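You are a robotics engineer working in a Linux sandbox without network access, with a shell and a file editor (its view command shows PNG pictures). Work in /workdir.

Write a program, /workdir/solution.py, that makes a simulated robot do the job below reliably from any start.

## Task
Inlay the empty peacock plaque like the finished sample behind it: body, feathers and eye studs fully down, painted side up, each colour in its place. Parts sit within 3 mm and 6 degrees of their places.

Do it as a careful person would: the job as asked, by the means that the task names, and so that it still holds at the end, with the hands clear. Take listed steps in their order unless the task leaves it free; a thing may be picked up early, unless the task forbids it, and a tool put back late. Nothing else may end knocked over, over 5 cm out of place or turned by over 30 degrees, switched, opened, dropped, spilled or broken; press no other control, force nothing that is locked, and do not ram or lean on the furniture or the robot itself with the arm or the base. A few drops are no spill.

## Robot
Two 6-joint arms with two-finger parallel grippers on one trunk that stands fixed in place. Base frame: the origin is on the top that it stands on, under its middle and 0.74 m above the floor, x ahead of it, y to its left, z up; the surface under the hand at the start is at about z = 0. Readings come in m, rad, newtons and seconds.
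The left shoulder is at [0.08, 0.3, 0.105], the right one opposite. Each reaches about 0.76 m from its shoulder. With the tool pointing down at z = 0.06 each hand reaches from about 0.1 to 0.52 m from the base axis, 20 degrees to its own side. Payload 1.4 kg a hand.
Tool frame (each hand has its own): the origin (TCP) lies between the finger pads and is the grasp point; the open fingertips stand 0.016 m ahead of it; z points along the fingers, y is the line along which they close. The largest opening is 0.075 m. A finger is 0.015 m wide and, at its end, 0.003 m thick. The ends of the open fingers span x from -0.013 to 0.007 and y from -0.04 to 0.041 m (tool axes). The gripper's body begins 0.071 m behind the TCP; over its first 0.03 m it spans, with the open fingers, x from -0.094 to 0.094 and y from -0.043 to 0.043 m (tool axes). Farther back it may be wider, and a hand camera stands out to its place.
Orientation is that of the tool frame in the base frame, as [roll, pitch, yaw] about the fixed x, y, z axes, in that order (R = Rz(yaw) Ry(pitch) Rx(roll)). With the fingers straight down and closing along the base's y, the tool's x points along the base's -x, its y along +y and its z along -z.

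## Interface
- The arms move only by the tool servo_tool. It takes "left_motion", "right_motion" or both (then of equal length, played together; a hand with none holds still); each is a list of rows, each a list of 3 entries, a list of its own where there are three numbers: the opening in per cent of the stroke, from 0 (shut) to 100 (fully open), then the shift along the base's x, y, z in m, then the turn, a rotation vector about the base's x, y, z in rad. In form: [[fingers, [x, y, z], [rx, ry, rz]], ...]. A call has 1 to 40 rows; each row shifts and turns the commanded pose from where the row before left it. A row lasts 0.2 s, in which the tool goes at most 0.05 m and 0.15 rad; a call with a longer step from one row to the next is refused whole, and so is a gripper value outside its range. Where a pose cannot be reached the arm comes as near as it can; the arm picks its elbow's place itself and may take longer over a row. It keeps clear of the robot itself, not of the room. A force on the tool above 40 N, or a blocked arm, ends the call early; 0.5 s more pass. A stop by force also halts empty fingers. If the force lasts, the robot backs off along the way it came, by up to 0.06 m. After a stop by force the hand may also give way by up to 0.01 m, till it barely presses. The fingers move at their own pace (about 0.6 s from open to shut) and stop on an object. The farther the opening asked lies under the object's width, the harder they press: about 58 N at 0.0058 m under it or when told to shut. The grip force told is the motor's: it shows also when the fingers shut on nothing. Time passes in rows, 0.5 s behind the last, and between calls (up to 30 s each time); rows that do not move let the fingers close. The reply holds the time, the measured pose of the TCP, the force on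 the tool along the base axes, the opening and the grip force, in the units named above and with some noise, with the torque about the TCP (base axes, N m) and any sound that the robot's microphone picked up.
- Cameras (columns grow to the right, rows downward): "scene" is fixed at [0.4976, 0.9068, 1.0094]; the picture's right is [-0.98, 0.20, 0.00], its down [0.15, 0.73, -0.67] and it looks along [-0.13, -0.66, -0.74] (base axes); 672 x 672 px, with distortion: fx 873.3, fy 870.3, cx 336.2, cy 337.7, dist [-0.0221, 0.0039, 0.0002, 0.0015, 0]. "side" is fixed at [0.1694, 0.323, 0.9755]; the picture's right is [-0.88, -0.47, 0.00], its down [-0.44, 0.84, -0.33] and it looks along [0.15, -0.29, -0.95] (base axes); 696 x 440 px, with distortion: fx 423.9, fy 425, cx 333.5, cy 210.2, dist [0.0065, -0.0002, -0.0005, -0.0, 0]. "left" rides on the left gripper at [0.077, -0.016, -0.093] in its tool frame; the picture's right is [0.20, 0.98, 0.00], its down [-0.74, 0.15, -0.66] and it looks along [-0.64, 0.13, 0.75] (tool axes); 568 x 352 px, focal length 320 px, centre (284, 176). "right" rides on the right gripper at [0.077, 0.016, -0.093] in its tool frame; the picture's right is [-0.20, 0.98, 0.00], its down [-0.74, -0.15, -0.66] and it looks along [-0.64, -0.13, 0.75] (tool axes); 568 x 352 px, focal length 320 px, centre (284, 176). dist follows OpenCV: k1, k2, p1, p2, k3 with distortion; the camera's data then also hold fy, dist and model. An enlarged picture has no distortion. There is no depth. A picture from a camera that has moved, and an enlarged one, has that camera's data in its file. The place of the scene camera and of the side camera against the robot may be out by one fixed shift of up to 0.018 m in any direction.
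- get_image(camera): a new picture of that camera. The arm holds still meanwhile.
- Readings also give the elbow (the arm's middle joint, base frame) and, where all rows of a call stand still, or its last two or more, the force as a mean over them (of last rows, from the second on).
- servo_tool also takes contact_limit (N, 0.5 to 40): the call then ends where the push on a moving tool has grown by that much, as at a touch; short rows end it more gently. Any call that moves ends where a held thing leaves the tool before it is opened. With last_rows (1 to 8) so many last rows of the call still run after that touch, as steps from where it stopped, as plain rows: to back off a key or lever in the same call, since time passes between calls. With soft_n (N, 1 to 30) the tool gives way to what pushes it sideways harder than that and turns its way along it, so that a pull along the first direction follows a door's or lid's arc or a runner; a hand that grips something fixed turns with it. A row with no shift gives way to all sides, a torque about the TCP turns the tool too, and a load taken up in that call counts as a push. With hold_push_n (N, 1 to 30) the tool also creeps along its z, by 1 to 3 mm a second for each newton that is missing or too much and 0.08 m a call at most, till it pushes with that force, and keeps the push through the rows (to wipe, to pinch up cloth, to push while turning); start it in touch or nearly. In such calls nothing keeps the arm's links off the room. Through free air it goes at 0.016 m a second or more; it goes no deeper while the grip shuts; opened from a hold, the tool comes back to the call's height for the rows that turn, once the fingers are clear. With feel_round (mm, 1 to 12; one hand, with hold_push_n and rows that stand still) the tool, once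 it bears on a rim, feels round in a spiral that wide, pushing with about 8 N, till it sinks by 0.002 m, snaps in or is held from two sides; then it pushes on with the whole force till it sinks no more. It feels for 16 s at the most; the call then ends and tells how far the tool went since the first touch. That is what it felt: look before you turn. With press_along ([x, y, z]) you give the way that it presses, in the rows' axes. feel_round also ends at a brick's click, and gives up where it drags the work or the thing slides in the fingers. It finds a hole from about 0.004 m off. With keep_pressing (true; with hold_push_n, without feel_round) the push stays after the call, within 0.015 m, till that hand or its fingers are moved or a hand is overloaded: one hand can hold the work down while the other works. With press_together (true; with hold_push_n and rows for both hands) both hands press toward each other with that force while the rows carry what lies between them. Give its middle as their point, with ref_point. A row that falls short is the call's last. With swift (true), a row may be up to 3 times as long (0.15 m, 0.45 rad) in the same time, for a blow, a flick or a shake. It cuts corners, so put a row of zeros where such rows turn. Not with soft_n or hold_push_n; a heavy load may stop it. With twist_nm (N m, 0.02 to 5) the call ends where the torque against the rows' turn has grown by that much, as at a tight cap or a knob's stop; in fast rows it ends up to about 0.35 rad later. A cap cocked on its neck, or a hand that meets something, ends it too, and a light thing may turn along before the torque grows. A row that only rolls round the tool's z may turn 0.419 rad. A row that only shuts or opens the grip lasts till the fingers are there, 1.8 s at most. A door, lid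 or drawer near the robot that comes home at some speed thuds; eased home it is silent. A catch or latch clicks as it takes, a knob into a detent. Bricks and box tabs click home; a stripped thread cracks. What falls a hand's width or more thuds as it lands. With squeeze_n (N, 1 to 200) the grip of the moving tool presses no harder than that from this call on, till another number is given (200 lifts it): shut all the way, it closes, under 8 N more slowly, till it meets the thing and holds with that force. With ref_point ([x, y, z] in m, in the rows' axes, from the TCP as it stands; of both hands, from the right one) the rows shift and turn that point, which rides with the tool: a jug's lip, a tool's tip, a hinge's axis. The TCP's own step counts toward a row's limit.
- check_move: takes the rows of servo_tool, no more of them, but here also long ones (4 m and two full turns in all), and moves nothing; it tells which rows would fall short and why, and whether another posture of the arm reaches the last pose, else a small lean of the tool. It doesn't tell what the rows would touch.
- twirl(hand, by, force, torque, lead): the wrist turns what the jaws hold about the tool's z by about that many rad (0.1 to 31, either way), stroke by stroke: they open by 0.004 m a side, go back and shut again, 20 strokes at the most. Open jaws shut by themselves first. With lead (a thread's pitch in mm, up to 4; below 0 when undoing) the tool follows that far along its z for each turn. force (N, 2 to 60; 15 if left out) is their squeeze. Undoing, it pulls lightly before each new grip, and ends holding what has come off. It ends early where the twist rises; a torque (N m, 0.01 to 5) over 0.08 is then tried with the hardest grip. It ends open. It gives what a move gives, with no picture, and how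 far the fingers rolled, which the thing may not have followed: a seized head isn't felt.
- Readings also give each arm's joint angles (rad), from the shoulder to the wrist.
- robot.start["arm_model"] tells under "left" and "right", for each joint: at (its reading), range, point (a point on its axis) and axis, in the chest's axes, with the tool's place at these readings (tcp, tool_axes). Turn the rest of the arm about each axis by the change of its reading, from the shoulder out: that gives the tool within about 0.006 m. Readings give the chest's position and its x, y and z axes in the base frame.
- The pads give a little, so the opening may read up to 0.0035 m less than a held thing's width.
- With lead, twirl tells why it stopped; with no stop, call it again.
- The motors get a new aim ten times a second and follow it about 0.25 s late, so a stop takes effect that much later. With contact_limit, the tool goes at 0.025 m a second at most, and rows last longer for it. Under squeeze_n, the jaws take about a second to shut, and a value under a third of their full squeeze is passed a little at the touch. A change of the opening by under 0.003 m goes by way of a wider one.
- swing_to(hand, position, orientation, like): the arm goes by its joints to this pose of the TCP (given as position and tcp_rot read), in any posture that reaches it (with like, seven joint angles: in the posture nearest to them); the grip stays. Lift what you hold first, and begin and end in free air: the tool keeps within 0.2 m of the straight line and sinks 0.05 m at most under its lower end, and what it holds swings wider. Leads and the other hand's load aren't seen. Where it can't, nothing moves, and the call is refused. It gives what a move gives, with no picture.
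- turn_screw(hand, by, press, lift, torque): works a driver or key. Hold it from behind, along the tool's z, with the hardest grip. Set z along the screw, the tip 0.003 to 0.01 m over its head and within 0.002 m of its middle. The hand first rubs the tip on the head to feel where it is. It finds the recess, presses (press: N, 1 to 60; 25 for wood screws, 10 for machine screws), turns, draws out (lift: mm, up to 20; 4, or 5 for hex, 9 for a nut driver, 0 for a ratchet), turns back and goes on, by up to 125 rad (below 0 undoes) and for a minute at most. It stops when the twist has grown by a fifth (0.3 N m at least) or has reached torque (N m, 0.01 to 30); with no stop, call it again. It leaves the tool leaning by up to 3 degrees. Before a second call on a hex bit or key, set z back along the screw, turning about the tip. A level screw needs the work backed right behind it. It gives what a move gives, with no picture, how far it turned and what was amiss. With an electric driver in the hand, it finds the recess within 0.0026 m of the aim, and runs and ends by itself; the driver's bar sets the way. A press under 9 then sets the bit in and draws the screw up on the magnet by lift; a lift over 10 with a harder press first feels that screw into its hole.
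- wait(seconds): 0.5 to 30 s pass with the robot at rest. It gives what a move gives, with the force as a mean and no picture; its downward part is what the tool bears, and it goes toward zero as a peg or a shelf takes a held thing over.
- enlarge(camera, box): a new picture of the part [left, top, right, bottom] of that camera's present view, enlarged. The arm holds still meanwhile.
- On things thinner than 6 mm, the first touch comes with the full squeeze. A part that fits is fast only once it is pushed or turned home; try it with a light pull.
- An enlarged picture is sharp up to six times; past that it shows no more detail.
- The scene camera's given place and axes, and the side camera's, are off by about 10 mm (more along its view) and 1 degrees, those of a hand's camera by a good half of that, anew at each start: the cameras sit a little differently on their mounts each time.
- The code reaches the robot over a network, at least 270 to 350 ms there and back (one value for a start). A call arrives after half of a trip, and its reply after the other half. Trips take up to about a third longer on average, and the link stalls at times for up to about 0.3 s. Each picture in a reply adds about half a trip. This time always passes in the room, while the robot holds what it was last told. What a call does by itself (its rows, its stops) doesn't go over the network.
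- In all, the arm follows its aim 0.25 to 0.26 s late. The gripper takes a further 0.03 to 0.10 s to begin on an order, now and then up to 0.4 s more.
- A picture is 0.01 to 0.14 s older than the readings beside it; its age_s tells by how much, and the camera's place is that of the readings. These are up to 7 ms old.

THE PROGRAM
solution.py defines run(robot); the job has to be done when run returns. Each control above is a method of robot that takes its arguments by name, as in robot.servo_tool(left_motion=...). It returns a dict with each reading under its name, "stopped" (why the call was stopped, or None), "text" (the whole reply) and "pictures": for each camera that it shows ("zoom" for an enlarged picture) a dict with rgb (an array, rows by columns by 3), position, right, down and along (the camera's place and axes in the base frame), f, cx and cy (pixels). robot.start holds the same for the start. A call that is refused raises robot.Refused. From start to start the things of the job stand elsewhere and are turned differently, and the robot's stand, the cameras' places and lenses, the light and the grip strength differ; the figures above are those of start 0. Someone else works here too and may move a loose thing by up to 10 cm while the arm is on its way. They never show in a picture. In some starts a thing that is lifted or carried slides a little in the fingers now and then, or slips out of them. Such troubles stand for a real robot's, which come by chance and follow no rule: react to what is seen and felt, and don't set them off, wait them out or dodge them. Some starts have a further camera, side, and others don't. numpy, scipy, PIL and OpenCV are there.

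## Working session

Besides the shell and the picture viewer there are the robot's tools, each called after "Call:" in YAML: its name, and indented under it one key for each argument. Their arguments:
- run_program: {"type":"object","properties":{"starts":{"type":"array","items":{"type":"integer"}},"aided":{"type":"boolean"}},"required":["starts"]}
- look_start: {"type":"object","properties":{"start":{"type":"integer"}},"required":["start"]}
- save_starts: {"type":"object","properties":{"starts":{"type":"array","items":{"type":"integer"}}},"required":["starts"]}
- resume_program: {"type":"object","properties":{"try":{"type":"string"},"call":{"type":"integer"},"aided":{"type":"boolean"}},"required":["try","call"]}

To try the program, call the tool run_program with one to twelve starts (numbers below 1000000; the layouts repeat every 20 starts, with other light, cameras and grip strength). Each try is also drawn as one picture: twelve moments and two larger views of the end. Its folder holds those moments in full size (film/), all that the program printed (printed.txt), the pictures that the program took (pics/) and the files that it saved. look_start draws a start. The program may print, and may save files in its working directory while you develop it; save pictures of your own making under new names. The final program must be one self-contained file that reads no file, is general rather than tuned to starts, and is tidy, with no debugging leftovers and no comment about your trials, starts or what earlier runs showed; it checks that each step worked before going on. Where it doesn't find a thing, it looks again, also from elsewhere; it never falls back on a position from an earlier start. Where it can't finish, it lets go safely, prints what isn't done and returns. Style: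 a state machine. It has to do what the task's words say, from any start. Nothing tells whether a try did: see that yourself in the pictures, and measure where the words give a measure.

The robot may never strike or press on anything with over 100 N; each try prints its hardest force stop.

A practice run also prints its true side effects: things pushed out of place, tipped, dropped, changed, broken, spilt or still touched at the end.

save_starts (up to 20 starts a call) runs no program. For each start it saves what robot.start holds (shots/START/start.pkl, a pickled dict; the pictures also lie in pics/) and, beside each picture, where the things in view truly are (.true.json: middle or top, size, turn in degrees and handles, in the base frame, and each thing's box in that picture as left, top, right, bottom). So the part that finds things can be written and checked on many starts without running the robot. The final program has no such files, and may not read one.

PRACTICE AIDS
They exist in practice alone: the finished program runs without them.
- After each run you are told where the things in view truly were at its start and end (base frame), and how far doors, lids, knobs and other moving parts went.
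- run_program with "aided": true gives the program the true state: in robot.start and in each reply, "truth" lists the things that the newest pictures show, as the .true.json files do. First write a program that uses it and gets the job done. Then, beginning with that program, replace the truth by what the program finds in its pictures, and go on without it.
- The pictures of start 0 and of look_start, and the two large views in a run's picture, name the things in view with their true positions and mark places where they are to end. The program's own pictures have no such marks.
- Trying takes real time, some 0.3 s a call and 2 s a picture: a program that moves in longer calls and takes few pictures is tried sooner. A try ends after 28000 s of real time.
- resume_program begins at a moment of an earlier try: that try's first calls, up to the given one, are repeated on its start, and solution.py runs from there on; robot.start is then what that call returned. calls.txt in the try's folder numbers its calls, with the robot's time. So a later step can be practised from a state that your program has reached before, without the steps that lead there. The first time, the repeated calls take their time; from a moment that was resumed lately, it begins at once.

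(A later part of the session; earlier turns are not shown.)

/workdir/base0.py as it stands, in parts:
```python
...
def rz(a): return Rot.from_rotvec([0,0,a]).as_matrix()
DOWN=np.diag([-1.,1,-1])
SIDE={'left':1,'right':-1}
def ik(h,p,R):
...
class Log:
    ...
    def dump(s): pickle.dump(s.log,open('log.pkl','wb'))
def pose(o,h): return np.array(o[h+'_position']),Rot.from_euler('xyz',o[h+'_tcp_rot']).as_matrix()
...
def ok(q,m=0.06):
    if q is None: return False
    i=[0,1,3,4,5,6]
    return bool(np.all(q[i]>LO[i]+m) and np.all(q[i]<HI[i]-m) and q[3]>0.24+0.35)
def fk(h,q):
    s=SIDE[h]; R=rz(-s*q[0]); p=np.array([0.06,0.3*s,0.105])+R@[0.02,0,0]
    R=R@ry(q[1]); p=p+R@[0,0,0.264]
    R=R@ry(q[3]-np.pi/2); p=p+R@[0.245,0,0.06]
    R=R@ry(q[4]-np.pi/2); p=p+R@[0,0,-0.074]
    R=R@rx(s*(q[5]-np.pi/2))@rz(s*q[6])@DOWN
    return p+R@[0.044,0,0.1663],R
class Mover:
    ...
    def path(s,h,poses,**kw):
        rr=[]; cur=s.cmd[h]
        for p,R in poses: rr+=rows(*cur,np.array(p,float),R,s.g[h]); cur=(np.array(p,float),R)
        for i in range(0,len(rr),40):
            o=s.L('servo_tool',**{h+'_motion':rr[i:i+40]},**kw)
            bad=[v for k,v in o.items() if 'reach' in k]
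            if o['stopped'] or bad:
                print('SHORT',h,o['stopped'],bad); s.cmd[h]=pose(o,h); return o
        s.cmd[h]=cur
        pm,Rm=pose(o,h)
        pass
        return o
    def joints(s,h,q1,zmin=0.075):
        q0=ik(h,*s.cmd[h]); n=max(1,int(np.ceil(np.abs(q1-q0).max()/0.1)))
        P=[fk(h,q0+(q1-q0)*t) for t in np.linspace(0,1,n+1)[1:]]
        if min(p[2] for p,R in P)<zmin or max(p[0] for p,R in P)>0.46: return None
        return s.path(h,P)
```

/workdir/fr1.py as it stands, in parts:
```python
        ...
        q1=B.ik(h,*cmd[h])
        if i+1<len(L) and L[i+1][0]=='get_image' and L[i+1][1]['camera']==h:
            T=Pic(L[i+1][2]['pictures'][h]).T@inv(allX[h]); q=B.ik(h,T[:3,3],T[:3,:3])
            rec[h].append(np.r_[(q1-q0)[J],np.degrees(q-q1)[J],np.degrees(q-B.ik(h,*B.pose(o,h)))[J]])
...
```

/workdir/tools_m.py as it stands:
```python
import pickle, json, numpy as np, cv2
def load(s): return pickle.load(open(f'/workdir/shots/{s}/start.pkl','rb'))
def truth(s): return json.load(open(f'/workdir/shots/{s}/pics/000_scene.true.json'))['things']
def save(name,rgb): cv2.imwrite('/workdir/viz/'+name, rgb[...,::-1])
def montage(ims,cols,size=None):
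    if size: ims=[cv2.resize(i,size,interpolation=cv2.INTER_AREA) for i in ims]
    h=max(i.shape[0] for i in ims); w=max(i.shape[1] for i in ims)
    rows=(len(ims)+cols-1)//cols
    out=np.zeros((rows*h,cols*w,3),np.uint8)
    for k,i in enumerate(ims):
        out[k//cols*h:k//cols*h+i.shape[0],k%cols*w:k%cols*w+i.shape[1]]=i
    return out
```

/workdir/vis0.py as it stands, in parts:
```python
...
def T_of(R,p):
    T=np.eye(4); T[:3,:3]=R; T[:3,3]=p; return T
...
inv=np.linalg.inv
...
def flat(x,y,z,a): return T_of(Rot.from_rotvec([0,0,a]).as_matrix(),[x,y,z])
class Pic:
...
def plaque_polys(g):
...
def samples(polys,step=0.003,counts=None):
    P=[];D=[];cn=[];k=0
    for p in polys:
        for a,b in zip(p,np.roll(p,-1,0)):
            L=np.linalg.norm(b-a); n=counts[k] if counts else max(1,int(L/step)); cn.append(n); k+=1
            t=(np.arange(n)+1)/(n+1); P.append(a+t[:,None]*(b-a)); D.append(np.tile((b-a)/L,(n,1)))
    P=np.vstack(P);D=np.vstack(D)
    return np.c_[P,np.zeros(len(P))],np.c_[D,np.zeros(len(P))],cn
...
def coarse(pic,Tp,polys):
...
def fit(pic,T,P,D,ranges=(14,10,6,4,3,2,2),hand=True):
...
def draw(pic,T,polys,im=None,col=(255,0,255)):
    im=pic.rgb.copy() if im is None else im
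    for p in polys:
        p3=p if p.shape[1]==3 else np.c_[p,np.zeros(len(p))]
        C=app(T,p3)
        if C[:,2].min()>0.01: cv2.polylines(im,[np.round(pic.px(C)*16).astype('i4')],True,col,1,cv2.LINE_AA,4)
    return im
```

Call:
run_program:
  starts: [5]

```text
start 5: the program ran to its end; ended at 323 s after 274 calls; force stops 0; side effects: none; picture: runs/004_start5/film.png
truly, at the start (base frame, m): peacock body middle [0.419, -0.12, 0.01], turned -91.0 degrees; tail feather middle [0.555, 0.402, 0.01], turned -14.0 degrees; eye stud middle [0.527, -0.186, 0.016], turned -89.0 degrees; tail feather middle [0.326, -0.137, 0.01], turned -177.0 degrees; eye stud middle [0.299, -0.288, 0.016], turned -115.0 degrees; tail feather middle [0.165, 0.397, 0.01], turned -17.0 degrees; eye stud middle [0.488, -0.17, 0.016], turned -87.0 degrees; tail feather middle [0.159, -0.002, 0.01], turned -172.0 degrees; eye stud middle [0.587, -0.196, 0.016], turned 83.0 degrees; tail feather middle [0.478, 0.396, 0.01], turned 16.0 degrees; eye stud middle [0.365, -0.246, 0.016], turned -153.0 degrees; tail feather middle [0.291, 0.364, 0.01], turned 3.0 degrees; eye stud middle [0.458, -0.268, 0.016], turned -96.0 degrees; empty peacock plaque middle [0.364, 0.13, 0.02], turned -90.0 degrees; plaque jig middle [0.364, 0.13, 0.009], turned -90.0 degrees; finished sample middle [0.629, 0.152, 0.121], turned -83.0 degrees
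truly, at the end (base frame, m): peacock body middle [0.402, -0.177, 0.01], turned -88.0 degrees; tail feather middle [0.555, 0.402, 0.01], turned -14.0 degrees; eye stud middle [0.527, -0.186, 0.016], turned -89.0 degrees; tail feather middle [0.326, -0.137, 0.01], turned -177.0 degrees; eye stud middle [0.299, -0.288, 0.016], turned -115.0 degrees; tail feather middle [0.165, 0.397, 0.01], turned -17.0 degrees; eye stud middle [0.488, -0.17, 0.016], turned -87.0 degrees; tail feather middle [0.159, -0.002, 0.01], turned -172.0 degrees; eye stud middle [0.587, -0.196, 0.016], turned 83.0 degrees; tail feather middle [0.478, 0.396, 0.01], turned 16.0 degrees; eye stud middle [0.365, -0.246, 0.016], turned -153.0 degrees; tail feather middle [0.291, 0.364, 0.01], turned 3.0 degrees; eye stud middle [0.458, -0.268, 0.016], turned -96.0 degrees; empty peacock plaque middle [0.364, 0.13, 0.02], turned -90.0 degrees; plaque jig middle [0.364, 0.13, 0.009], turned -90.0 degrees; lotus petal middle [0.293, 0.549, 0.053], turned -90.0 degrees
```

```bash
cd /workdir; cat runs/004_start5/printed.txt | head; cat > an4.py <<'E'
from vis0 import *
import base0 as B
J=[0,1,3,4,5,6]
L=pickle.load(open('runs/004_start5/log.pkl','rb'))
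cmd={h:list(B.pose(L[0][2],h)) for h in B.SIDE}; rec={h:[] for h in B.SIDE}; on=False
for i,(n,k,o) in enumerate(L):
    if n=='wait': on=k['seconds']==0.5
    if n=='servo_tool':
        h=list(k)[0].split('_')[0]
        for g,dp,dr in k[h+'_motion']: cmd[h]=[cmd[h][0]+dp,Rot.from_rotvec(dr).as_matrix()@cmd[h][1]]
    if on or n=='wait': rec[h].append(np.r_[B.ik(h,*cmd[h])[J],np.array(o[h+'_joint angles'])[J],B.ik(h,*B.pose(o,h))[J]])
for h in rec:
    r=np.degrees(np.array(rec[h])); print(h)
    print('cmd',' '.join('%4.0f'%(100*v) for v in r[:,0]-r[0,0]))
    for j in range(6): print('j',j,' '.join('%4.0f'%(100*v*(-1 if j==2 else 1)) for v in r[:,12+j]-r[0,j]))
res=pickle.load(open('runs/004_start5/chk.pkl','rb'))
for r,yaw,tilt,q,t in res:
    if r in (0.12,0.085,0.07): print(r,yaw,tilt,B.ok(q,0),t[:150].replace('\n',' | '))
Z=[o['pictures']['zoom']['rgb'] for n,k,o in L if n=='enlarge']
H=[o['pictures'][k['camera']]['rgb'] for n,k,o in L if n=='get_image']
print(len(Z),len(H))
save('a.png',montage([H[4],H[6],H[8],Z[0],Z[2],Z[4]],3)); save('b.png',montage(Z[10:12],2)); save('c.png',montage(Z[12:],6,(330,204)))
E
python3 an4.py
```

```text
left
cmd    0   10   20   30   40   50   60   70   80   90  100  110  120  110  100   90   80   70   60   50   40   30   20   10    0  -10  -20  -30  -40  -30  -20  -10    0   10   20   30   40   50   60   70   80   80
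j 0    3    4    4    3    5    7   32   50   72   64   68   94   94   92   91   80   83   84   63   63   55   57   28   28   28    5  -13  -15  -20  -20  -22  -20  -11   -6   -6    6    5    5   54   52   60   58
j 1  -11  -13  -13  -11   19   21   15   25   39   58   59   97   97   99  101  103   94   92   87   87   81   84   29   29   29   23   12   10   10   10    8   17   16    6    5   29   31   31   23   46   71   65
j 2  -16  -14  -14  -14   44   46   42   43   54   67   68   81   81   90   92  113  130  128   74   74   68   60   11   11   11   10    6    5   -9   -9   -9   -0   -1  -12  -10   28   30   30   28   50   76   72
j 3    3    8    8    6   58   58   55   61   61   77   77   81   81  102  103  113  122  122   72   72   71   60    4    4    4    9   -6   -6  -19  -19  -17   -1   -4  -14  -12   32   33   33   34   62   72   65
j 4    9    9    9    9   11   11   56   54   58   56   56   99   99   94   94   89   94   94   84   84   84   84   67   67   67   65    1    0   -0   -0   -0   -5   -0   -6   -6   11   11   11   53   49   55   49
j 5   11   12   12   16   23   25   33   56   77   69   73   86   86   83   82   83   87   88   67   67   59   61   41   41   41   18  -28  -29  -35  -35  -36  -35  -37  -32  -32   18   17   17   60   52   59   57
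right
cmd    0   10   20   30   40   50   60   70   80   90  100  110  120  110  100   90   80   70   60   50   40   30   20   10    0  -10  -20  -30  -40  -30  -20  -10    0   10   20   30   40   50   60   70   80   80
j 0  -16   -7   -1   23   24   39   48   48   62   76   90   95  103   98   99   90   90   80   81   48   50   43   36   34   34   10   11   -4  -32  -24  -13   -2   -4    7   39   40   40   42   59   60   60   61
j 1  -16  -15  -20   -4   -2   -4   43   43   34   52   52   44   49   47   58   61   61   50   49   45   56   50   43   42   42   22   25   19    9   11    8    3    5   -1   12   11   14    5   39   38   38   40
j 2  -53  -53  -69  -30  -26  -35   36   36   18   44   51   43   44   31   48   52   52   39   34   39   54   43   36   35   35   -8   -2  -11  -21  -19  -26  -34  -32  -15    1    1    4   -9   47   42   42   46
j 3  -44  -45  -56  -21  -20  -26   47   47   27   53   60   62   59   48   65   67   67   53   49   47   61   57   47   46   46   -2    2   -1  -11  -18  -21    1    2    1   33   33   34   20   53   50   50   51
j 4    6    7    7   29   29   29   48   48   46   68   69   85   86   85   88   88   88   86   86   54   56   56   48   48   48   29   29   28  -30  -25   -7  -12  -12  -17   16   15   15    6   34   34   34   34
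j 5  -13  -10   -4    8    9   12   27   27   35   42   57   96  104   98  105  102  102  103  104   32   34   27   31   29   29   18   18    4  -19  -10  -11    5    4    3   23   12   13   15   26   27   27   27
0.12 0 0 True left hand would fall short: row 2, 3 (row 2: the arm would meet the robot's body; short by 0.023 m and 0.0 rad; no clear posture reaches the last pose
0.12 0 0.25 True left hand would fall short: row 3 (row 3: the arm would meet the robot's body; short by 0.023 m and 0.0 rad; no clear posture reaches the last pose fr
0.12 0 0.5 True left hand would fall short: row 1 (row 1: joint 4 at its end (1 is at the shoulder); short by 0.068 m and 0.454 rad; another posture of the arm reache
0.12 0.8 0 True every row is in reach
0.12 0.8 0.25 True every row is in reach
0.12 0.8 0.5 True left hand would fall short: row 1 (row 1: joint 4 at its end (1 is at the shoulder); short by 0.07 m and 0.576 rad; another posture of the arm reaches
0.12 1.57 0 True left hand would fall short: row 2, 3 (row 2: the arm would meet the robot's body; short by 0.008 m and 0.0 rad; no clear posture reaches the last pose
0.12 1.57 0.25 True every row is in reach
0.12 1.57 0.5 True left hand would fall short: row 1, 2 (row 1: joint 4 at its end (1 is at the shoulder); short by 0.073 m and 0.855 rad; another posture of the arm rea
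0.12 2.0 0 True left hand would fall short: row 2, 3 (row 2: the arm would meet the robot's body; short by 0.023 m and 0.0 rad; no clear posture reaches the last pose
0.12 2.0 0.25 True left hand would fall short: row 2, 3 (row 2: the arm would meet the robot's body; short by 0.005 m and 0.0 rad; no clear posture reaches the last pose
0.12 2.0 0.5 True left hand would fall short: row 1, 2 (row 1: joint 4 at its end (1 is at the shoulder); short by 0.077 m and 1.065 rad; another posture of the arm rea
0.085 0 0 True left hand would fall short: row 2, 3 (row 2: the arm would meet the robot's body; short by 0.053 m and 0.0 rad; no clear posture reaches the last pose
0.085 0 0.25 True left hand would fall short: row 2, 3 (row 2: the arm would meet the robot's body; short by 0.025 m and 0.0 rad; no clear posture reaches the last pose
0.085 0 0.5 True left hand would fall short: row 1, 2, 3 (row 1: joint 4 at its end (1 is at the shoulder); short by 0.068 m and 0.454 rad; no clear posture reaches th
0.085 0.8 0 True left hand would fall short: row 2, 3 (row 2: the arm would meet the robot's body; short by 0.019 m and 0.0 rad; no clear posture reaches the last pose
0.085 0.8 0.25 True left hand would fall short: row 2, 3 (row 2: the arm would meet the robot's body; short by 0.008 m and 0.0 rad; another posture of the arm reaches the
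0.085 0.8 0.5 True left hand would fall short: row 1, 2 (row 1: joint 4 at its end (1 is at the shoulder); short by 0.07 m and 0.576 rad; another posture of the arm reac
0.085 1.57 0 True left hand would fall short: row 2, 3 (row 2: the arm would meet the robot's body; short by 0.042 m and 0.0 rad; no clear posture reaches the last pose
0.085 1.57 0.25 True left hand would fall short: row 2, 3 (row 2: the arm would meet the robot's body; short by 0.029 m and 0.0 rad; no clear posture reaches the last pose
0.085 1.57 0.5 True left hand would fall short: row 1, 2, 3 (row 1: joint 4 at its end (1 is at the shoulder); short by 0.073 m and 0.855 rad; no clear posture reaches th
0.085 2.0 0 True left hand would fall short: row 2, 3 (row 2: the arm would meet the robot's body; short by 0.056 m and 0.0 rad; no clear posture reaches the last pose
0.085 2.0 0.25 True left hand would fall short: row 2, 3 (row 2: the arm would meet the robot's body; short by 0.039 m and 0.0 rad; no clear posture reaches the last pose
0.085 2.0 0.5 True left hand would fall short: row 1, 2, 3 (row 1: joint 4 at its end (1 is at the shoulder); short by 0.077 m and 1.065 rad; no clear posture reaches th
0.07 0 0 True left hand would fall short: row 2, 3 (row 2: the arm would meet the robot's body; short by 0.066 m and 0.0 rad; no clear posture reaches the last pose
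0.07 0 0.25 True left hand would fall short: row 2, 3 (row 2: the arm would meet the robot's body; short by 0.039 m and 0.0 rad; no clear posture reaches the last pose
0.07 0 0.5 True left hand would fall short: row 1, 2, 3 (row 1: joint 4 at its end (1 is at the shoulder); short by 0.068 m and 0.454 rad; no clear posture reaches th
0.07 0.8 0 True left hand would fall short: row 2, 3 (row 2: the arm would meet the robot's body; short by 0.033 m and 0.0 rad; no clear posture reaches the last pose
0.07 0.8 0.25 True left hand would fall short: row 2, 3 (row 2: the arm would meet the robot's body; short by 0.023 m and 0.0 rad; no clear posture reaches the last pose
0.07 0.8 0.5 True left hand would fall short: row 1, 2, 3 (row 1: joint 4 at its end (1 is at the shoulder); short by 0.07 m and 0.576 rad; no clear posture reaches the
0.07 1.57 0 True left hand would fall short: row 2, 3 (row 2: the arm would meet the robot's body; short by 0.054 m and 0.0 rad; no clear posture reaches the last pose
0.07 1.57 0.25 True left hand would fall short: row 2, 3 (row 2: the arm would meet the robot's body; short by 0.044 m and 0.0 rad; no clear posture reaches the last pose
0.07 1.57 0.5 True left hand would fall short: row 1, 2, 3 (row 1: joint 4 at its end (1 is at the shoulder); short by 0.073 m and 0.855 rad; no clear posture reaches th
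0.07 2.0 0 True left hand would fall short: row 2, 3 (row 2: the arm would meet the robot's body; short by 0.07 m and 0.0 rad; no clear posture reaches the last pose 
0.07 2.0 0.25 True left hand would fall short: row 2, 3 (row 2: the arm would meet the robot's body; short by 0.055 m and 0.0 rad; no clear posture reaches the last pose
0.07 2.0 0.5 True left hand would fall short: row 1, 2, 3 (row 1: joint 4 at its end (1 is at the shoulder); short by 0.077 m and 1.065 rad; no clear posture reaches th
29 18
```

View /workdir/viz/a.png

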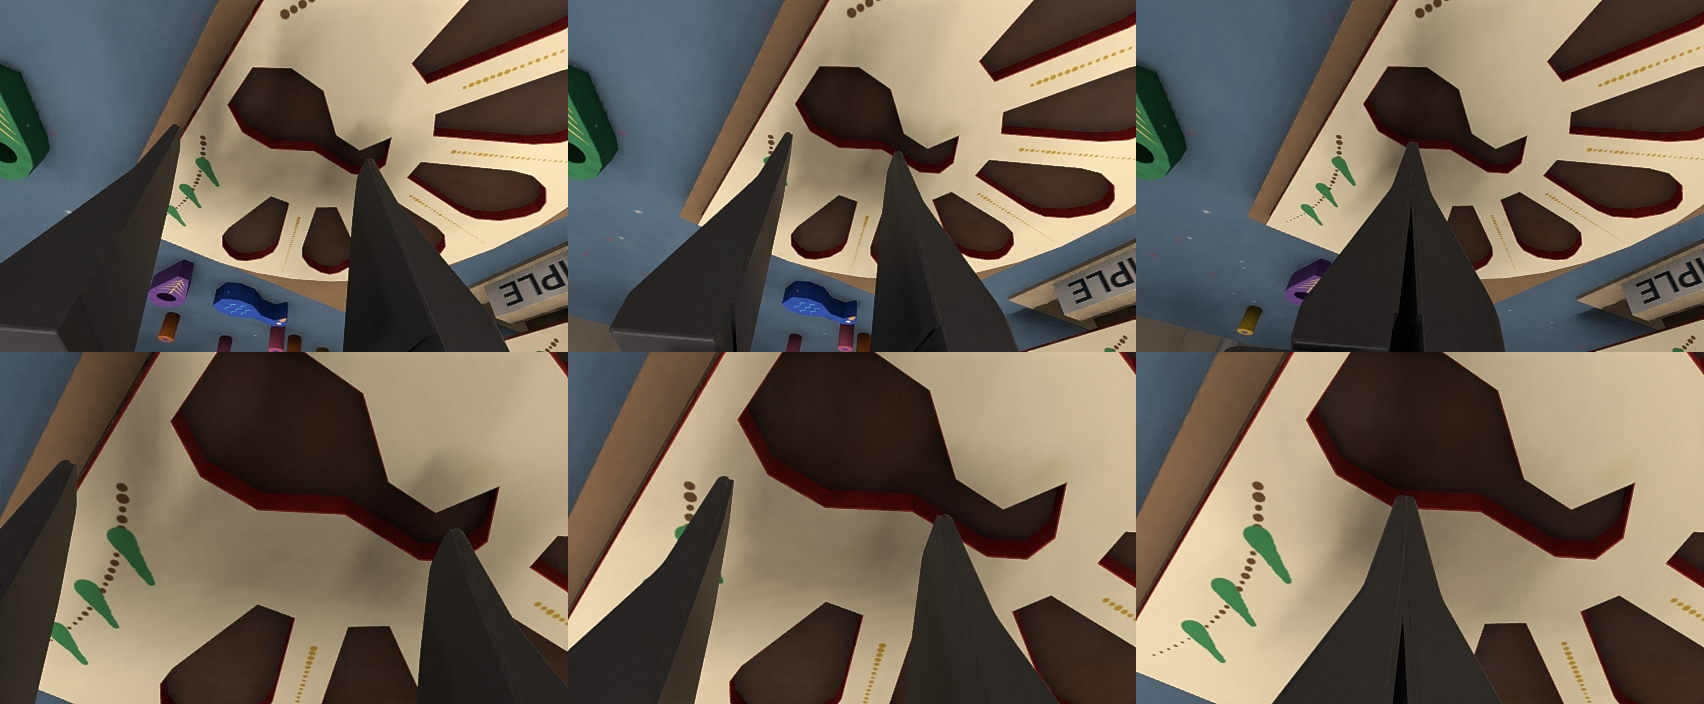

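View /workdir/viz/b.png

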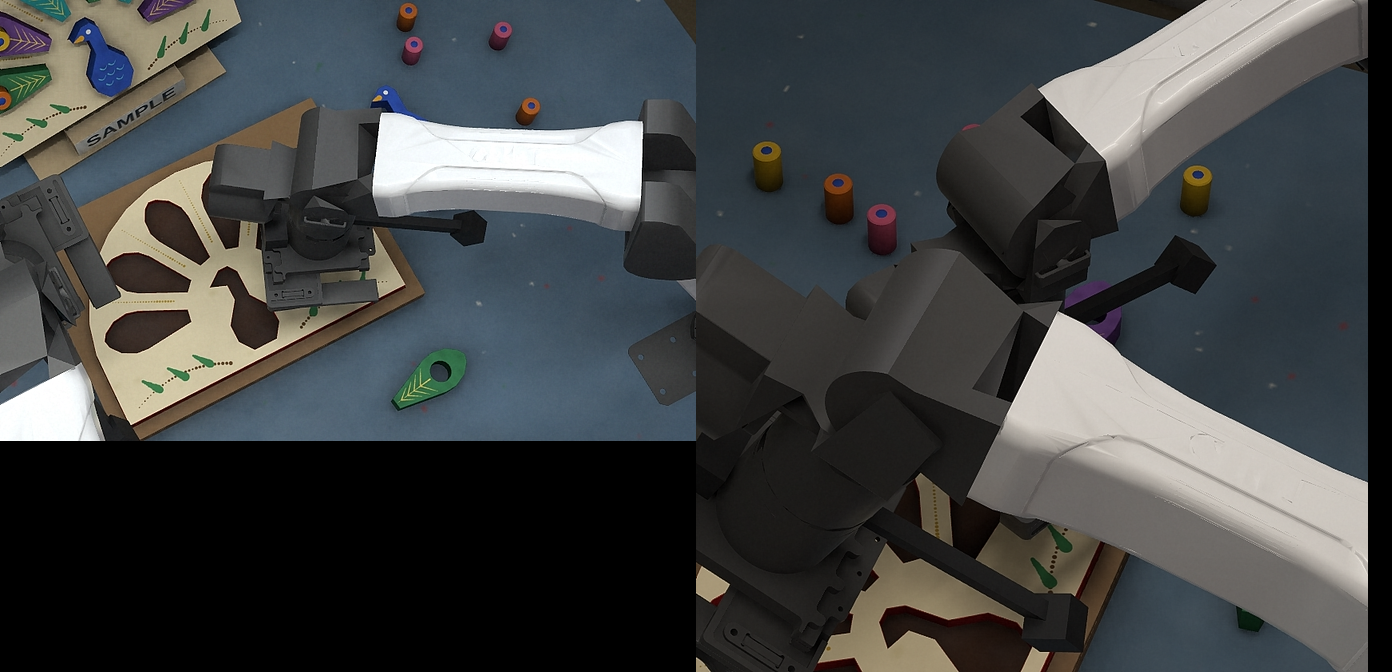

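View /workdir/viz/c.png

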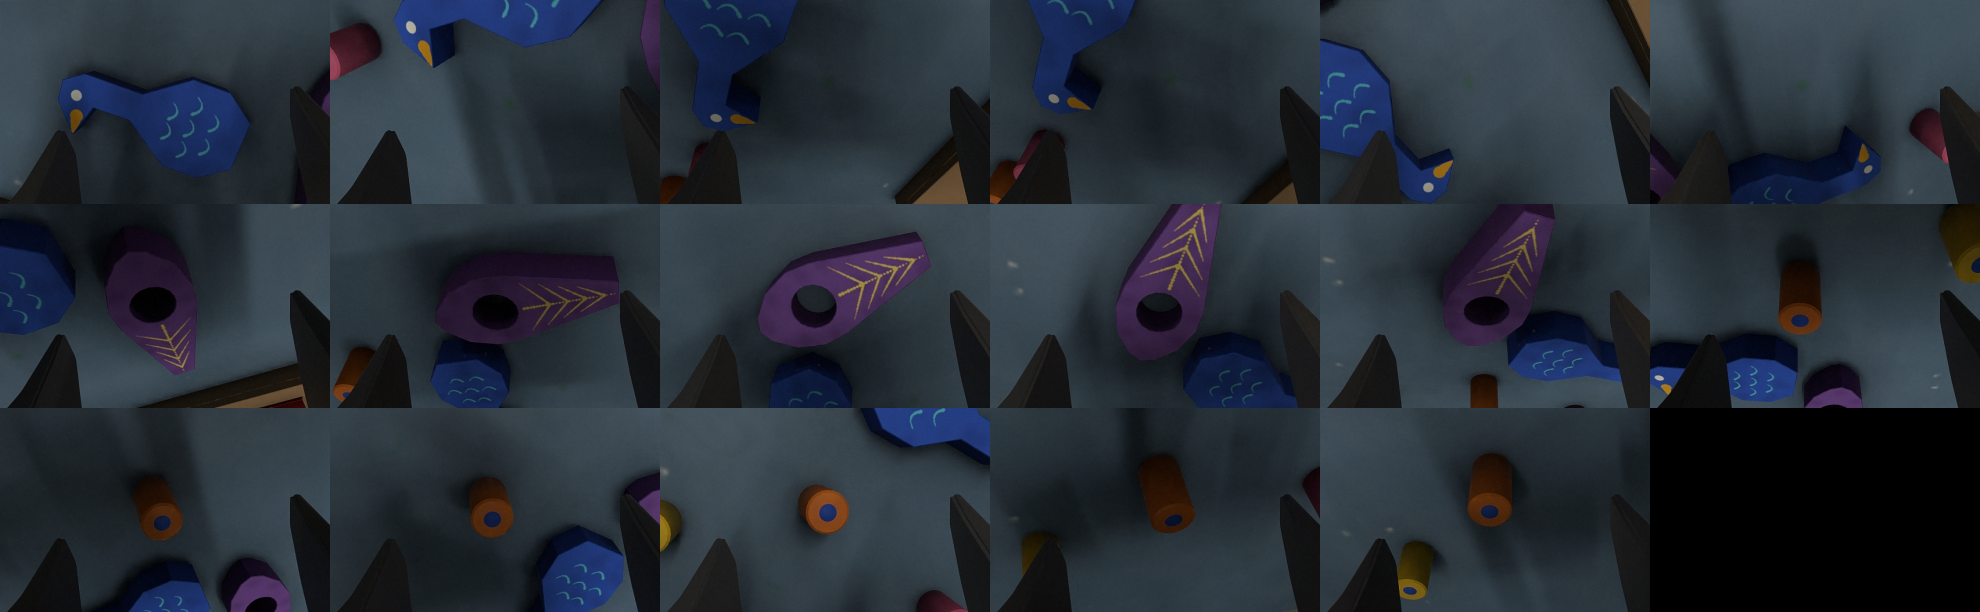

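```bash
cd /workdir; cat > an4b.py <<'E'
from vis0 import *
import base0 as B
import matplotlib
E
python3 -c "import matplotlib" 2>&1; cat > an4b.py <<'E'
from vis0 import *
import base0 as B
J=[0,1,3,4,5,6]
L=pickle.load(open('runs/004_start5/log.pkl','rb'))
cmd={h:list(B.pose(L[0][2],h)) for h in B.SIDE}; rec={h:[] for h in B.SIDE}; on=False
for i,(n,k,o) in enumerate(L):
    if n=='wait': on=k['seconds']==0.5
    if n=='servo_tool':
        h=list(k)[0].split('_')[0]
        for g,dp,dr in k[h+'_motion']: cmd[h]=[cmd[h][0]+dp,Rot.from_rotvec(dr).as_matrix()@cmd[h][1]]
    if on or n=='wait': rec[h].append(np.r_[cmd[h][0],B.pose(o,h)[0],o['t'],o[h+'_contact_force']])
for h in rec:
    r=np.array(rec[h]); print(h,np.diff(r[:,6])[:5])
    for j in range(3):
        print('c',' '.join('%4.0f'%(1e4*v) for v in r[:,j]-r[0,j])); print('m',' '.join('%4.0f'%(1e4*v) for v in r[:,3+j]-r[0,j]))
    print('fz',' '.join('%4.0f'%(v) for v in r[:,9]))
for i,(n,k,o) in enumerate(L[:40]):
    if n=='servo_tool' and not np.any(list(k.values())[0][0][1]): print(i,o['t'],o['left_position'],o['left_finger_gap'],o['left_finger_force'],o['right_position'])
E
python3 an4b.py
```

```text
Traceback (most recent call last):
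  File "<string>", line 1, in <module>
    import matplotlib
ModuleNotFoundError: No module named 'matplotlib'
left [1.4 1.4 1.4 1.4 1.4]
c    0   -2   -3   -5   -6   -8  -10  -11  -13  -15  -16  -18  -19  -18  -16  -15  -13  -11  -10   -8   -6   -5   -3   -2    0    2    3    5    6    5    3    2    0   -2   -3   -5   -6   -8  -10  -11  -13  -13
m   -7   -8   -8   -7   -4   -4   -4  -13  -17  -15  -16  -14  -14  -18  -17  -10   -7   -8   -6   -6   -5   -5    3    3    3    9   10   10   11   11   11    7    6    3    3   -2   -1   -1  -12  -13   -9   -8
c    0   -2   -4   -7   -9  -11  -13  -16  -18  -20  -22  -24  -27  -24  -22  -20  -18  -16  -13  -11   -9   -7   -4   -2    0    2    4    7    9    7    4    2    0   -2   -4   -7   -9  -11  -13  -16  -18  -18
m    6    6    6    6    2    1    1   -6  -17  -14  -16  -19  -19  -16  -16  -17  -20  -20  -10  -10   -5   -6    1    1    1   12    3    4    7    7    8    8    5    2    2   -0   -0   -0  -10   -9  -16  -17
c    0   -0   -0   -0   -0   -0   -0   -0   -0   -0   -0   -0   -0   -0   -0   -0   -0   -0   -0   -0   -0   -0   -0   -0    0    0    0    0    0    0    0    0    0   -0   -0   -0   -0   -0   -0   -0   -0   -0
m   -1    1    1    0   11   11   13    9    7    4    4   -7   -7   -4   -4    4   15   15   -6   -6   -6  -11   -7   -7   -7   -5   -3   -3   -9   -9   -8   -8   -8   -8   -7   -1   -1   -1    3    2    1    2
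fz    1   -1   -1   -0   -0   -1   -1   -0   -1    1    0   -1   -0   -1   -0   -1   -0    0    2    0    0    0    0    0    1   -0   -0   -0   -0   -1   -0    0    0    0    0   -0   -1   -1   -1   -0   -1   -1
right [1.4 1.3 1.4 1.4 1.4]
c    0   -4   -9  -13  -17  -22  -26  -30  -35  -39  -43  -48  -52  -48  -43  -39  -35  -30  -26  -22  -17  -13   -9   -4    0    4    9   13   17   13    9    4    0   -4   -9  -13  -17  -22  -26  -30  -35  -35
m   10    5    0   -9   -9  -18  -22  -22  -30  -34  -43  -47  -51  -48  -49  -43  -43  -37  -38  -20  -21  -18  -15  -14  -14   -2   -2    6   10    8    5  -10   -9  -12  -28  -28  -28  -31  -30  -31  -31  -31
c    0    2    5    7    9   11   14   16   18   20   23   25   27   25   23   20   18   16   14   11    9    7    5    2    0   -2   -5   -7   -9   -7   -5   -2    0    2    5    7    9   11   14   16   18   18
m  -10   -6   -5    2    3    8    7    7   14   15   21   18   23   20   20   17   17   14   14    7    7    2    2    1    1   -3   -2  -10  -12   -6   -6  -11  -11    0    2    2    3    6   15   15   15   16
c    0   -2   -4   -6   -9  -11  -13  -15  -17  -19  -21  -24  -26  -24  -21  -19  -17  -15  -13  -11   -9   -6   -4   -2    0    2    4    7    9    7    4    2    0   -2   -4   -6   -9  -11  -13  -15  -17  -17
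m  -12  -13  -16  -10  -10  -12  -12  -12  -14  -14  -11   -9  -12  -16  -16  -16  -16  -15  -16  -12  -13  -13  -12  -12  -12  -18  -17  -17  -15  -16  -17  -16  -16   -6   -6   -6   -6   -6   -5   -6   -6   -6
fz    0    0   -1   -0   -1    1   -1    1    0   -0   -0   -2   -1    1    0   -0   -0    0   -0    1   -0   -1    1    0   -1   -1   -0   -1    0    0    1   -1   -0   -1   -1   -1   -1    0   -1   -1   -0    0
4 11.8 [0.3594, 0.1909, 0.1454] 0.0751 0.0 [0.3339, -0.2982, 0.257]
7 16.2 [0.3079, 0.1679, 0.1397] 0.0751 0.1 [0.3339, -0.2982, 0.2569]
10 20.4 [0.3038, 0.1269, 0.1423] 0.0751 0.0 [0.3338, -0.2982, 0.2568]
13 24.2 [0.326, 0.1666, 0.1473] 0.0751 0.1 [0.3338, -0.2982, 0.2568]
16 30.9 [0.2888, 0.1305, 0.0846] 0.0751 0.0 [0.3337, -0.2983, 0.2567]
19 33.7 [0.2893, 0.1307, 0.085] 0.0531 0.0 [0.3338, -0.2985, 0.2566]
22 36.6 [0.2892, 0.1308, 0.0849] 0.0409 0.1 [0.3338, -0.2985, 0.2566]
25 39.4 [0.2891, 0.1308, 0.0849] 0.02 0.1 [0.3337, -0.2985, 0.2566]
28 42.3 [0.2891, 0.1308, 0.0849] 0.0 40.2 [0.3337, -0.2985, 0.2565]
31 45.3 [0.2893, 0.1306, 0.0849] 0.0751 0.1 [0.3337, -0.2985, 0.2565]
```

```bash
cd /workdir
cat > part1.py <<'E'
from vis0 import *
import base0 as B
from scipy.optimize import least_squares
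J=[0,1,3,4,5,6]
G,_=pickle.load(open('ba1.pkl','rb')); polys=plaque_polys(G); P,D,_=samples(polys)
def FK(h,q): p,R=B.fk(h,q); return T_of(R,p)
L=pickle.load(open('runs/004_start5/log.pkl','rb')); Tp=flat(0.364-0.047,0.13,0.028,0)
# pocket depth: overlay the floor outline at several depths
Z=[o['pictures']['zoom'] for n,k,o in L if n=='enlarge']
pic=Pic(Z[4]); T=coarse(pic,Tp,polys); T,m,r=fit(pic,T,P,D,(20,14,10,6,4,3,2,2)); print(np.median(abs(r)))
im=draw(pic,T,polys)
im=draw(pic,T@flat(0,0,-0.008,0),polys[1:],im,(0,255,0))
im=np.clip((im/255.)**0.6*255,0,255).astype('u1')
save('a.png',cv2.resize(im[:300,100:],None,fx=2.5,fy=2.5,interpolation=cv2.INTER_CUBIC))
X=[]
for s in range(20):
    d=load(s)
    for h in B.SIDE:
        p,R=B.pose(d,h); X.append(np.r_[B.SIDE[h],(inv(T_of(R,p))@Pic(d['pictures'][h]).T)[:3].ravel()])
X=np.array(X); np.set_printoptions(precision=5)
for s in (1,-1): print(X[X[:,0]==s,1:].mean(0).reshape(3,4))
E
python3 part1.py
```

```text
0.14202226679892604
[[ 0.20315 -0.73852 -0.6429   0.07741]
 [ 0.97915  0.15314  0.13347 -0.01599]
 [-0.00012 -0.65661  0.75423 -0.09323]]
[[-0.20288 -0.73869 -0.64278  0.07748]
 [ 0.9792  -0.15311 -0.13311  0.01603]
 [-0.00009 -0.65642  0.75439 -0.09302]]
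```

View /workdir/viz/a.png

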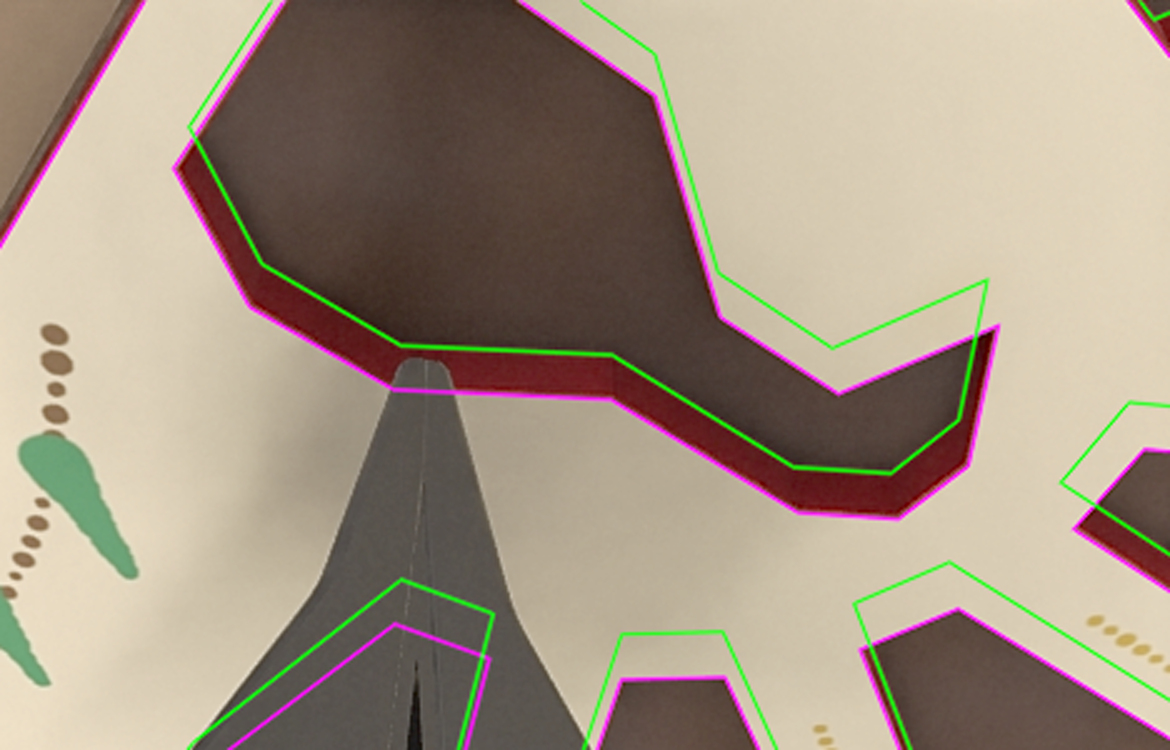

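```bash
cd /workdir; cp base0.py solution.py; cat >> solution.py <<'E'
def run(robot):
    L=Log(robot); M=Mover(L)
    rng=np.random.default_rng(1)
    park={h:np.array([0,-0.3,0,1.6,1.3,np.pi/2,0]) for h in SIDE}
    for h in SIDE: M.joints(h,park[h])
    def views(h,c,n,dist,zmin,sd=.3):
        s=SIDE[h]; qs=[]; c=np.array(c)
        while len(qs)<n:
            yaw=rng.uniform(-3,3); R=Rot.from_rotvec(np.r_[rng.normal(0,sd,2),0]).as_matrix()@rz(yaw)@DOWN
            a=R@[-0.5,0.13*s,0.86]; a/=np.linalg.norm(a); C=c-a*dist; p=C-R@[0.077,-0.016*s,-0.093]
            q=ik(h,p,R)
            if ok(q,0.1) and zmin<p[2] and 0.2<p[0]<0.44 and C[2]>0.1 and R[2,2]<-0.6 and p[1]<0.33: qs.append(q)
        return sorted(qs,key=lambda q:q[6])
    def hold(h,n=3): return L('servo_tool',**{h+'_motion':[[M.g[h],[0,0,0],[0,0,0]]]*n})
    def zoom(cam,P,w):
        c=robot.start['pictures'][cam]; d=P-c['position']; u=np.array([d@c['right'],d@c['down']])/(d@c['along'])*c['f']+[c['cx'],c['cy']]
        H,W=c['rgb'].shape[:2]
        L('enlarge',camera=cam,box=[int(max(0,u[0]-w)),int(max(0,u[1]-w)),int(min(W,u[0]+w)),int(min(H,u[1]+w))])
    h='right'
    for q in views(h,[0.364,0.08,0.028],8,0.25,0.1):
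        if M.joints(h,q) is not None: hold(h); L('get_image',camera=h)
    for q in views(h,[0.58,0.12,0.1],3,0.38,0.13):
        if M.joints(h,q) is not None: hold(h); L('get_image',camera=h)
    for c in ([0.46,-0.172,0.015],[0.357,-0.172,0.015]):
        for q in views(h,c,6,0.2,0.08):
            if M.joints(h,q,0.07) is not None: hold(h); L('enlarge',camera=h,box=[122,10,446,210])
    cam=robot.start['pictures']['scene']['position']
    for axis in (1,0):
        best=None
        for i in range(20000):
            p=np.array([rng.uniform(.2,.36),rng.uniform(-.15,0.05),rng.uniform(.12,.2)]); d=cam-p; d/=np.linalg.norm(d)
            z=np.array([0,0,-1.])+rng.normal(0,.3,3); z-=d*(z@d); z/=np.linalg.norm(z); a=d*rng.choice([-1,1])
            R=np.stack([np.cross(a,z),a,z] if axis else [a,np.cross(z,a),z],1); q=ik(h,p,R)
            if ok(q,0.15) and (best is None or R[2,2]<best[0]): best=(R[2,2],q,p,R)
        if best is None: continue
        M.joints(h,best[1],0.07); hold(h)
        zoom('scene',best[2]-0.03*best[3][:,2],56); zoom('scene',best[2]-0.1*best[3][:,2],140)
    M.joints(h,np.r_[q[0],park[h][1:]]); M.joints(h,park[h])
    res=[]; h='right'
    while len(res)<260:
        az=rng.uniform(-.8,1.2); r=rng.uniform(0.07,0.15); p=np.array([0.06+r*np.cos(az),-0.3+r*np.sin(az),rng.uniform(0.02,0.1)])
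        R=Rot.from_rotvec(np.r_[rng.normal(0,.25,2),0]).as_matrix()@rz(az+rng.uniform(-2,2))@DOWN; q=ik(h,p,R)
        if not ok(q,0.03): continue
        p1=p+0.12*np.array([np.cos(az),np.sin(az),0]); q1=ik(h,p1,R)
        if not ok(q1,0.03): continue
        q0=ik(h,*M.cmd[h]); cur=M.cmd[h]; rr=[]
        for pp,RR in [fk(h,q0+(q1-q0)*t) for t in (.25,.5,.75,1)]+[(p,R)]:
            rr.append([100,(pp-cur[0]).tolist(),Rot.from_matrix(RR@cur[1].T).as_rotvec().tolist()]); cur=(pp,RR)
        o=robot.check_move(right_motion=rr); res.append((p,R,q,o['text']))
    pickle.dump(res,open('chk.pkl','wb'))
    L.dump()
E
```

```text
(no output)
```

Call:
run_program:
  starts: [12]

```text
start 12: the program ran to its end; ended at 221 s after 333 calls; force stops 0; side effects: none; picture: runs/005_start12/film.png
truly, at the start (base frame, m): peacock body middle [0.46, -0.172, 0.01], turned -108.0 degrees; tail feather middle [0.524, 0.384, 0.01], turned -86.0 degrees; eye stud middle [0.601, -0.143, 0.016], turned -87.0 degrees; tail feather middle [0.357, -0.172, 0.01], turned 178.0 degrees; eye stud middle [0.286, -0.251, 0.016], turned -112.0 degrees; tail feather middle [0.186, 0.339, 0.01], turned 31.0 degrees; eye stud middle [0.361, -0.255, 0.016], turned -57.0 degrees; tail feather middle [0.267, -0.174, 0.01], turned -149.0 degrees; eye stud middle [0.52, -0.334, 0.016], turned -126.0 degrees; tail feather middle [0.434, 0.36, 0.01], turned -9.0 degrees; eye stud middle [0.274, -0.338, 0.016], turned -59.0 degrees; tail feather middle [0.33, 0.361, 0.01], turned -12.0 degrees; eye stud middle [0.435, -0.261, 0.016], turned -122.0 degrees; lotus petal middle [0.293, 0.499, 0.053], turned -90.0 degrees; empty peacock plaque middle [0.364, 0.08, 0.02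], turned -90.0 degrees; plaque jig middle [0.364, 0.08, 0.009], turned -90.0 degrees
truly, at the end (base frame, m): peacock body middle [0.46, -0.172, 0.01], turned -108.0 degrees; tail feather middle [0.524, 0.384, 0.01], turned -86.0 degrees; eye stud middle [0.601, -0.143, 0.016], turned -87.0 degrees; tail feather middle [0.357, -0.172, 0.01], turned 178.0 degrees; eye stud middle [0.286, -0.251, 0.016], turned -112.0 degrees; tail feather middle [0.186, 0.339, 0.01], turned 31.0 degrees; eye stud middle [0.361, -0.255, 0.016], turned -57.0 degrees; tail feather middle [0.267, -0.174, 0.01], turned -149.0 degrees; eye stud middle [0.52, -0.334, 0.016], turned -126.0 degrees; tail feather middle [0.434, 0.36, 0.01], turned -9.0 degrees; eye stud middle [0.274, -0.338, 0.016], turned -59.0 degrees; tail feather middle [0.33, 0.361, 0.01], turned -12.0 degrees; eye stud middle [0.435, -0.261, 0.016], turned -122.0 degrees; lotus petal middle [0.293, 0.499, 0.053], turned -90.0 degrees; empty peacock plaque middle [0.364, 0.08, 0.02], turned -90.0 degrees; lotus petal middle [0.413, 0.533, 0.053], turned -90.0 degrees
```

```bash
cd /workdir
cat runs/005_start12/printed.txt | head -5; python3 -c "
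from tools_m import *
L=pickle.load(open('runs/005_start12/log.pkl','rb'))
Z=[o['pictures']['zoom']['rgb'] for n,k,o in L if n=='enlarge' and k['camera']=='scene']
print(len(Z))
save('a.png',montage([((z/255.)**.6*255).astype('u1') for z in Z],2))
"
```

```text
0Traceback (most recent call last):
  File "<string>", line 6, in <module>
    save('a.png',montage([((z/255.)**.6*255).astype('u1') for z in Z],2))
                 ~~~~~~~^^^^^^^^^^^^^^^^^^^^^^^^^^^^^^^^^^^^^^^^^^^^^^^^
  File "/workdir/tools_m.py", line 7, in montage
    h=max(i.shape[0] for i in ims); w=max(i.shape[1] for i in ims)
ValueError: max() iterable argument is empty
```

View /workdir/viz/a.png

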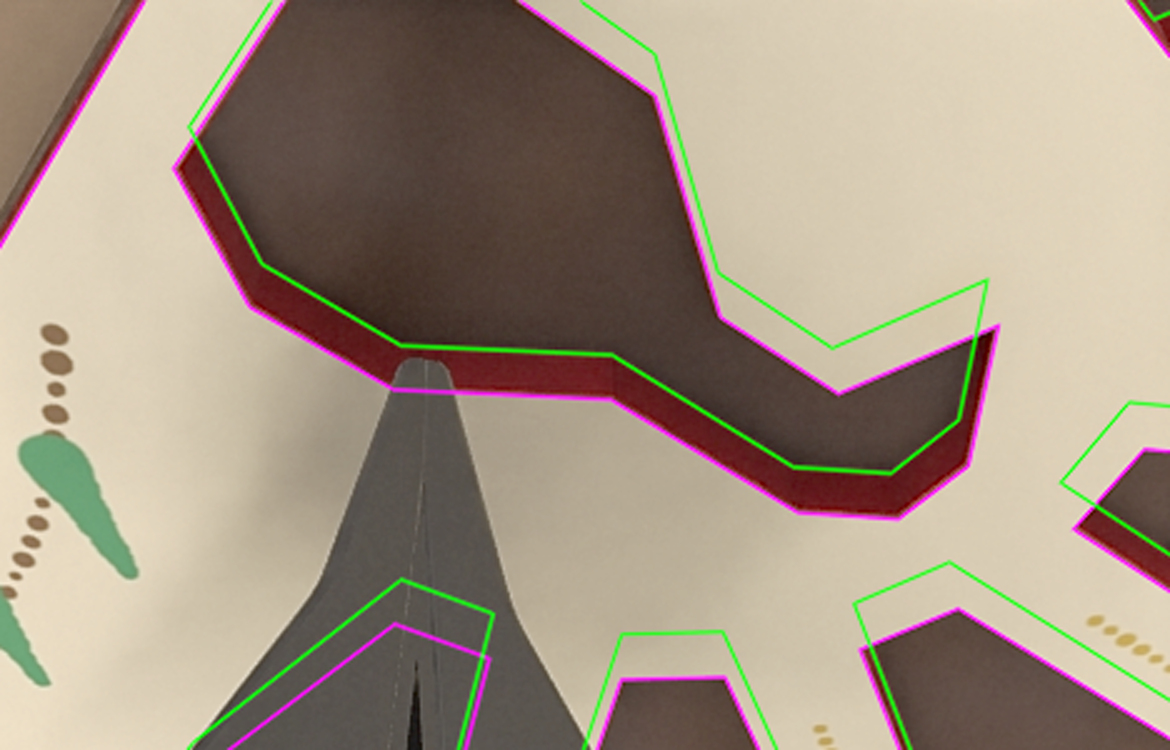

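```bash
cd /workdir; rm viz/*.png; python3 - <<'E'
s=open('solution.py').read()
a=s.index("    for q in views(h,[0.364,0.08,0.028],8"); b=s.index("    cam=robot.start['pictures']['scene']")
c=s.index("    M.joints(h,np.r_[q[0]"); d=s.index("    L.dump()")
s=s[:a]+"""    M.joints('left',np.array([-0.9,-0.5,0,1.6,1.3,np.pi/2,0]))
    for q in views(h,[0.364,0.08,0.028],6,0.25,0.1):
        if M.joints(h,q) is not None: hold(h); L('get_image',camera=h)
"""+s[b:c]+s[d:]
open('solution.py','w').write(s)
E
```

```text
(no output)
```

Call:
run_program:
  starts: [0]

```text
start 0: the program ran to its end; ended at 50 s after 29 calls; force stops 0; side effects: none; picture: runs/006_start0/film.png
truly, at the start (base frame, m): peacock body middle [0.51, -0.184, 0.01], turned -79.0 degrees; tail feather middle [0.497, 0.356, 0.01], turned -11.0 degrees; eye stud middle [0.613, -0.164, 0.016], turned -127.0 degrees; tail feather middle [0.392, -0.159, 0.01], turned -10.0 degrees; eye stud middle [0.337, -0.28, 0.016], turned -71.0 degrees; tail feather middle [0.159, 0.248, 0.01], turned -153.0 degrees; eye stud middle [0.31, -0.166, 0.016], turned -117.0 degrees; tail feather middle [0.213, -0.195, 0.01], turned 154.0 degrees; eye stud middle [0.59, -0.249, 0.016], turned -97.0 degrees; tail feather middle [0.408, 0.341, 0.01], turned 17.0 degrees; eye stud middle [0.25, -0.289, 0.016], turned -54.0 degrees; tail feather middle [0.312, 0.387, 0.01], turned 25.0 degrees; eye stud middle [0.423, -0.345, 0.016], turned -126.0 degrees; lotus petal middle [0.293, 0.499, 0.053], turned -90.0 degrees; empty peacock plaque middle [0.364, 0.08, 0.02], turned -90.0 degrees; plaque jig middle [0.364, 0.08, 0.009], turned -90.0 degrees
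truly, at the end (base frame, m): peacock body middle [0.51, -0.184, 0.01], turned -79.0 degrees; tail feather middle [0.497, 0.356, 0.01], turned -11.0 degrees; eye stud middle [0.613, -0.164, 0.016], turned -127.0 degrees; tail feather middle [0.392, -0.159, 0.01], turned -10.0 degrees; eye stud middle [0.337, -0.28, 0.016], turned -71.0 degrees; tail feather middle [0.159, 0.248, 0.01], turned -153.0 degrees; eye stud middle [0.31, -0.166, 0.016], turned -117.0 degrees; tail feather middle [0.213, -0.195, 0.01], turned 154.0 degrees; eye stud middle [0.59, -0.249, 0.016], turned -97.0 degrees; tail feather middle [0.408, 0.341, 0.01], turned 17.0 degrees; eye stud middle [0.25, -0.289, 0.016], turned -54.0 degrees; tail feather middle [0.312, 0.387, 0.01], turned 25.0 degrees; eye stud middle [0.423, -0.345, 0.016], turned -126.0 degrees; lotus petal middle [0.293, 0.499, 0.053], turned -90.0 degrees; lotus petal middle [0.293, 0.575, 0.053], turned -90.0 degrees; lotus petal middle [0.293, 0.651, 0.053], turned -90.0 degrees
```

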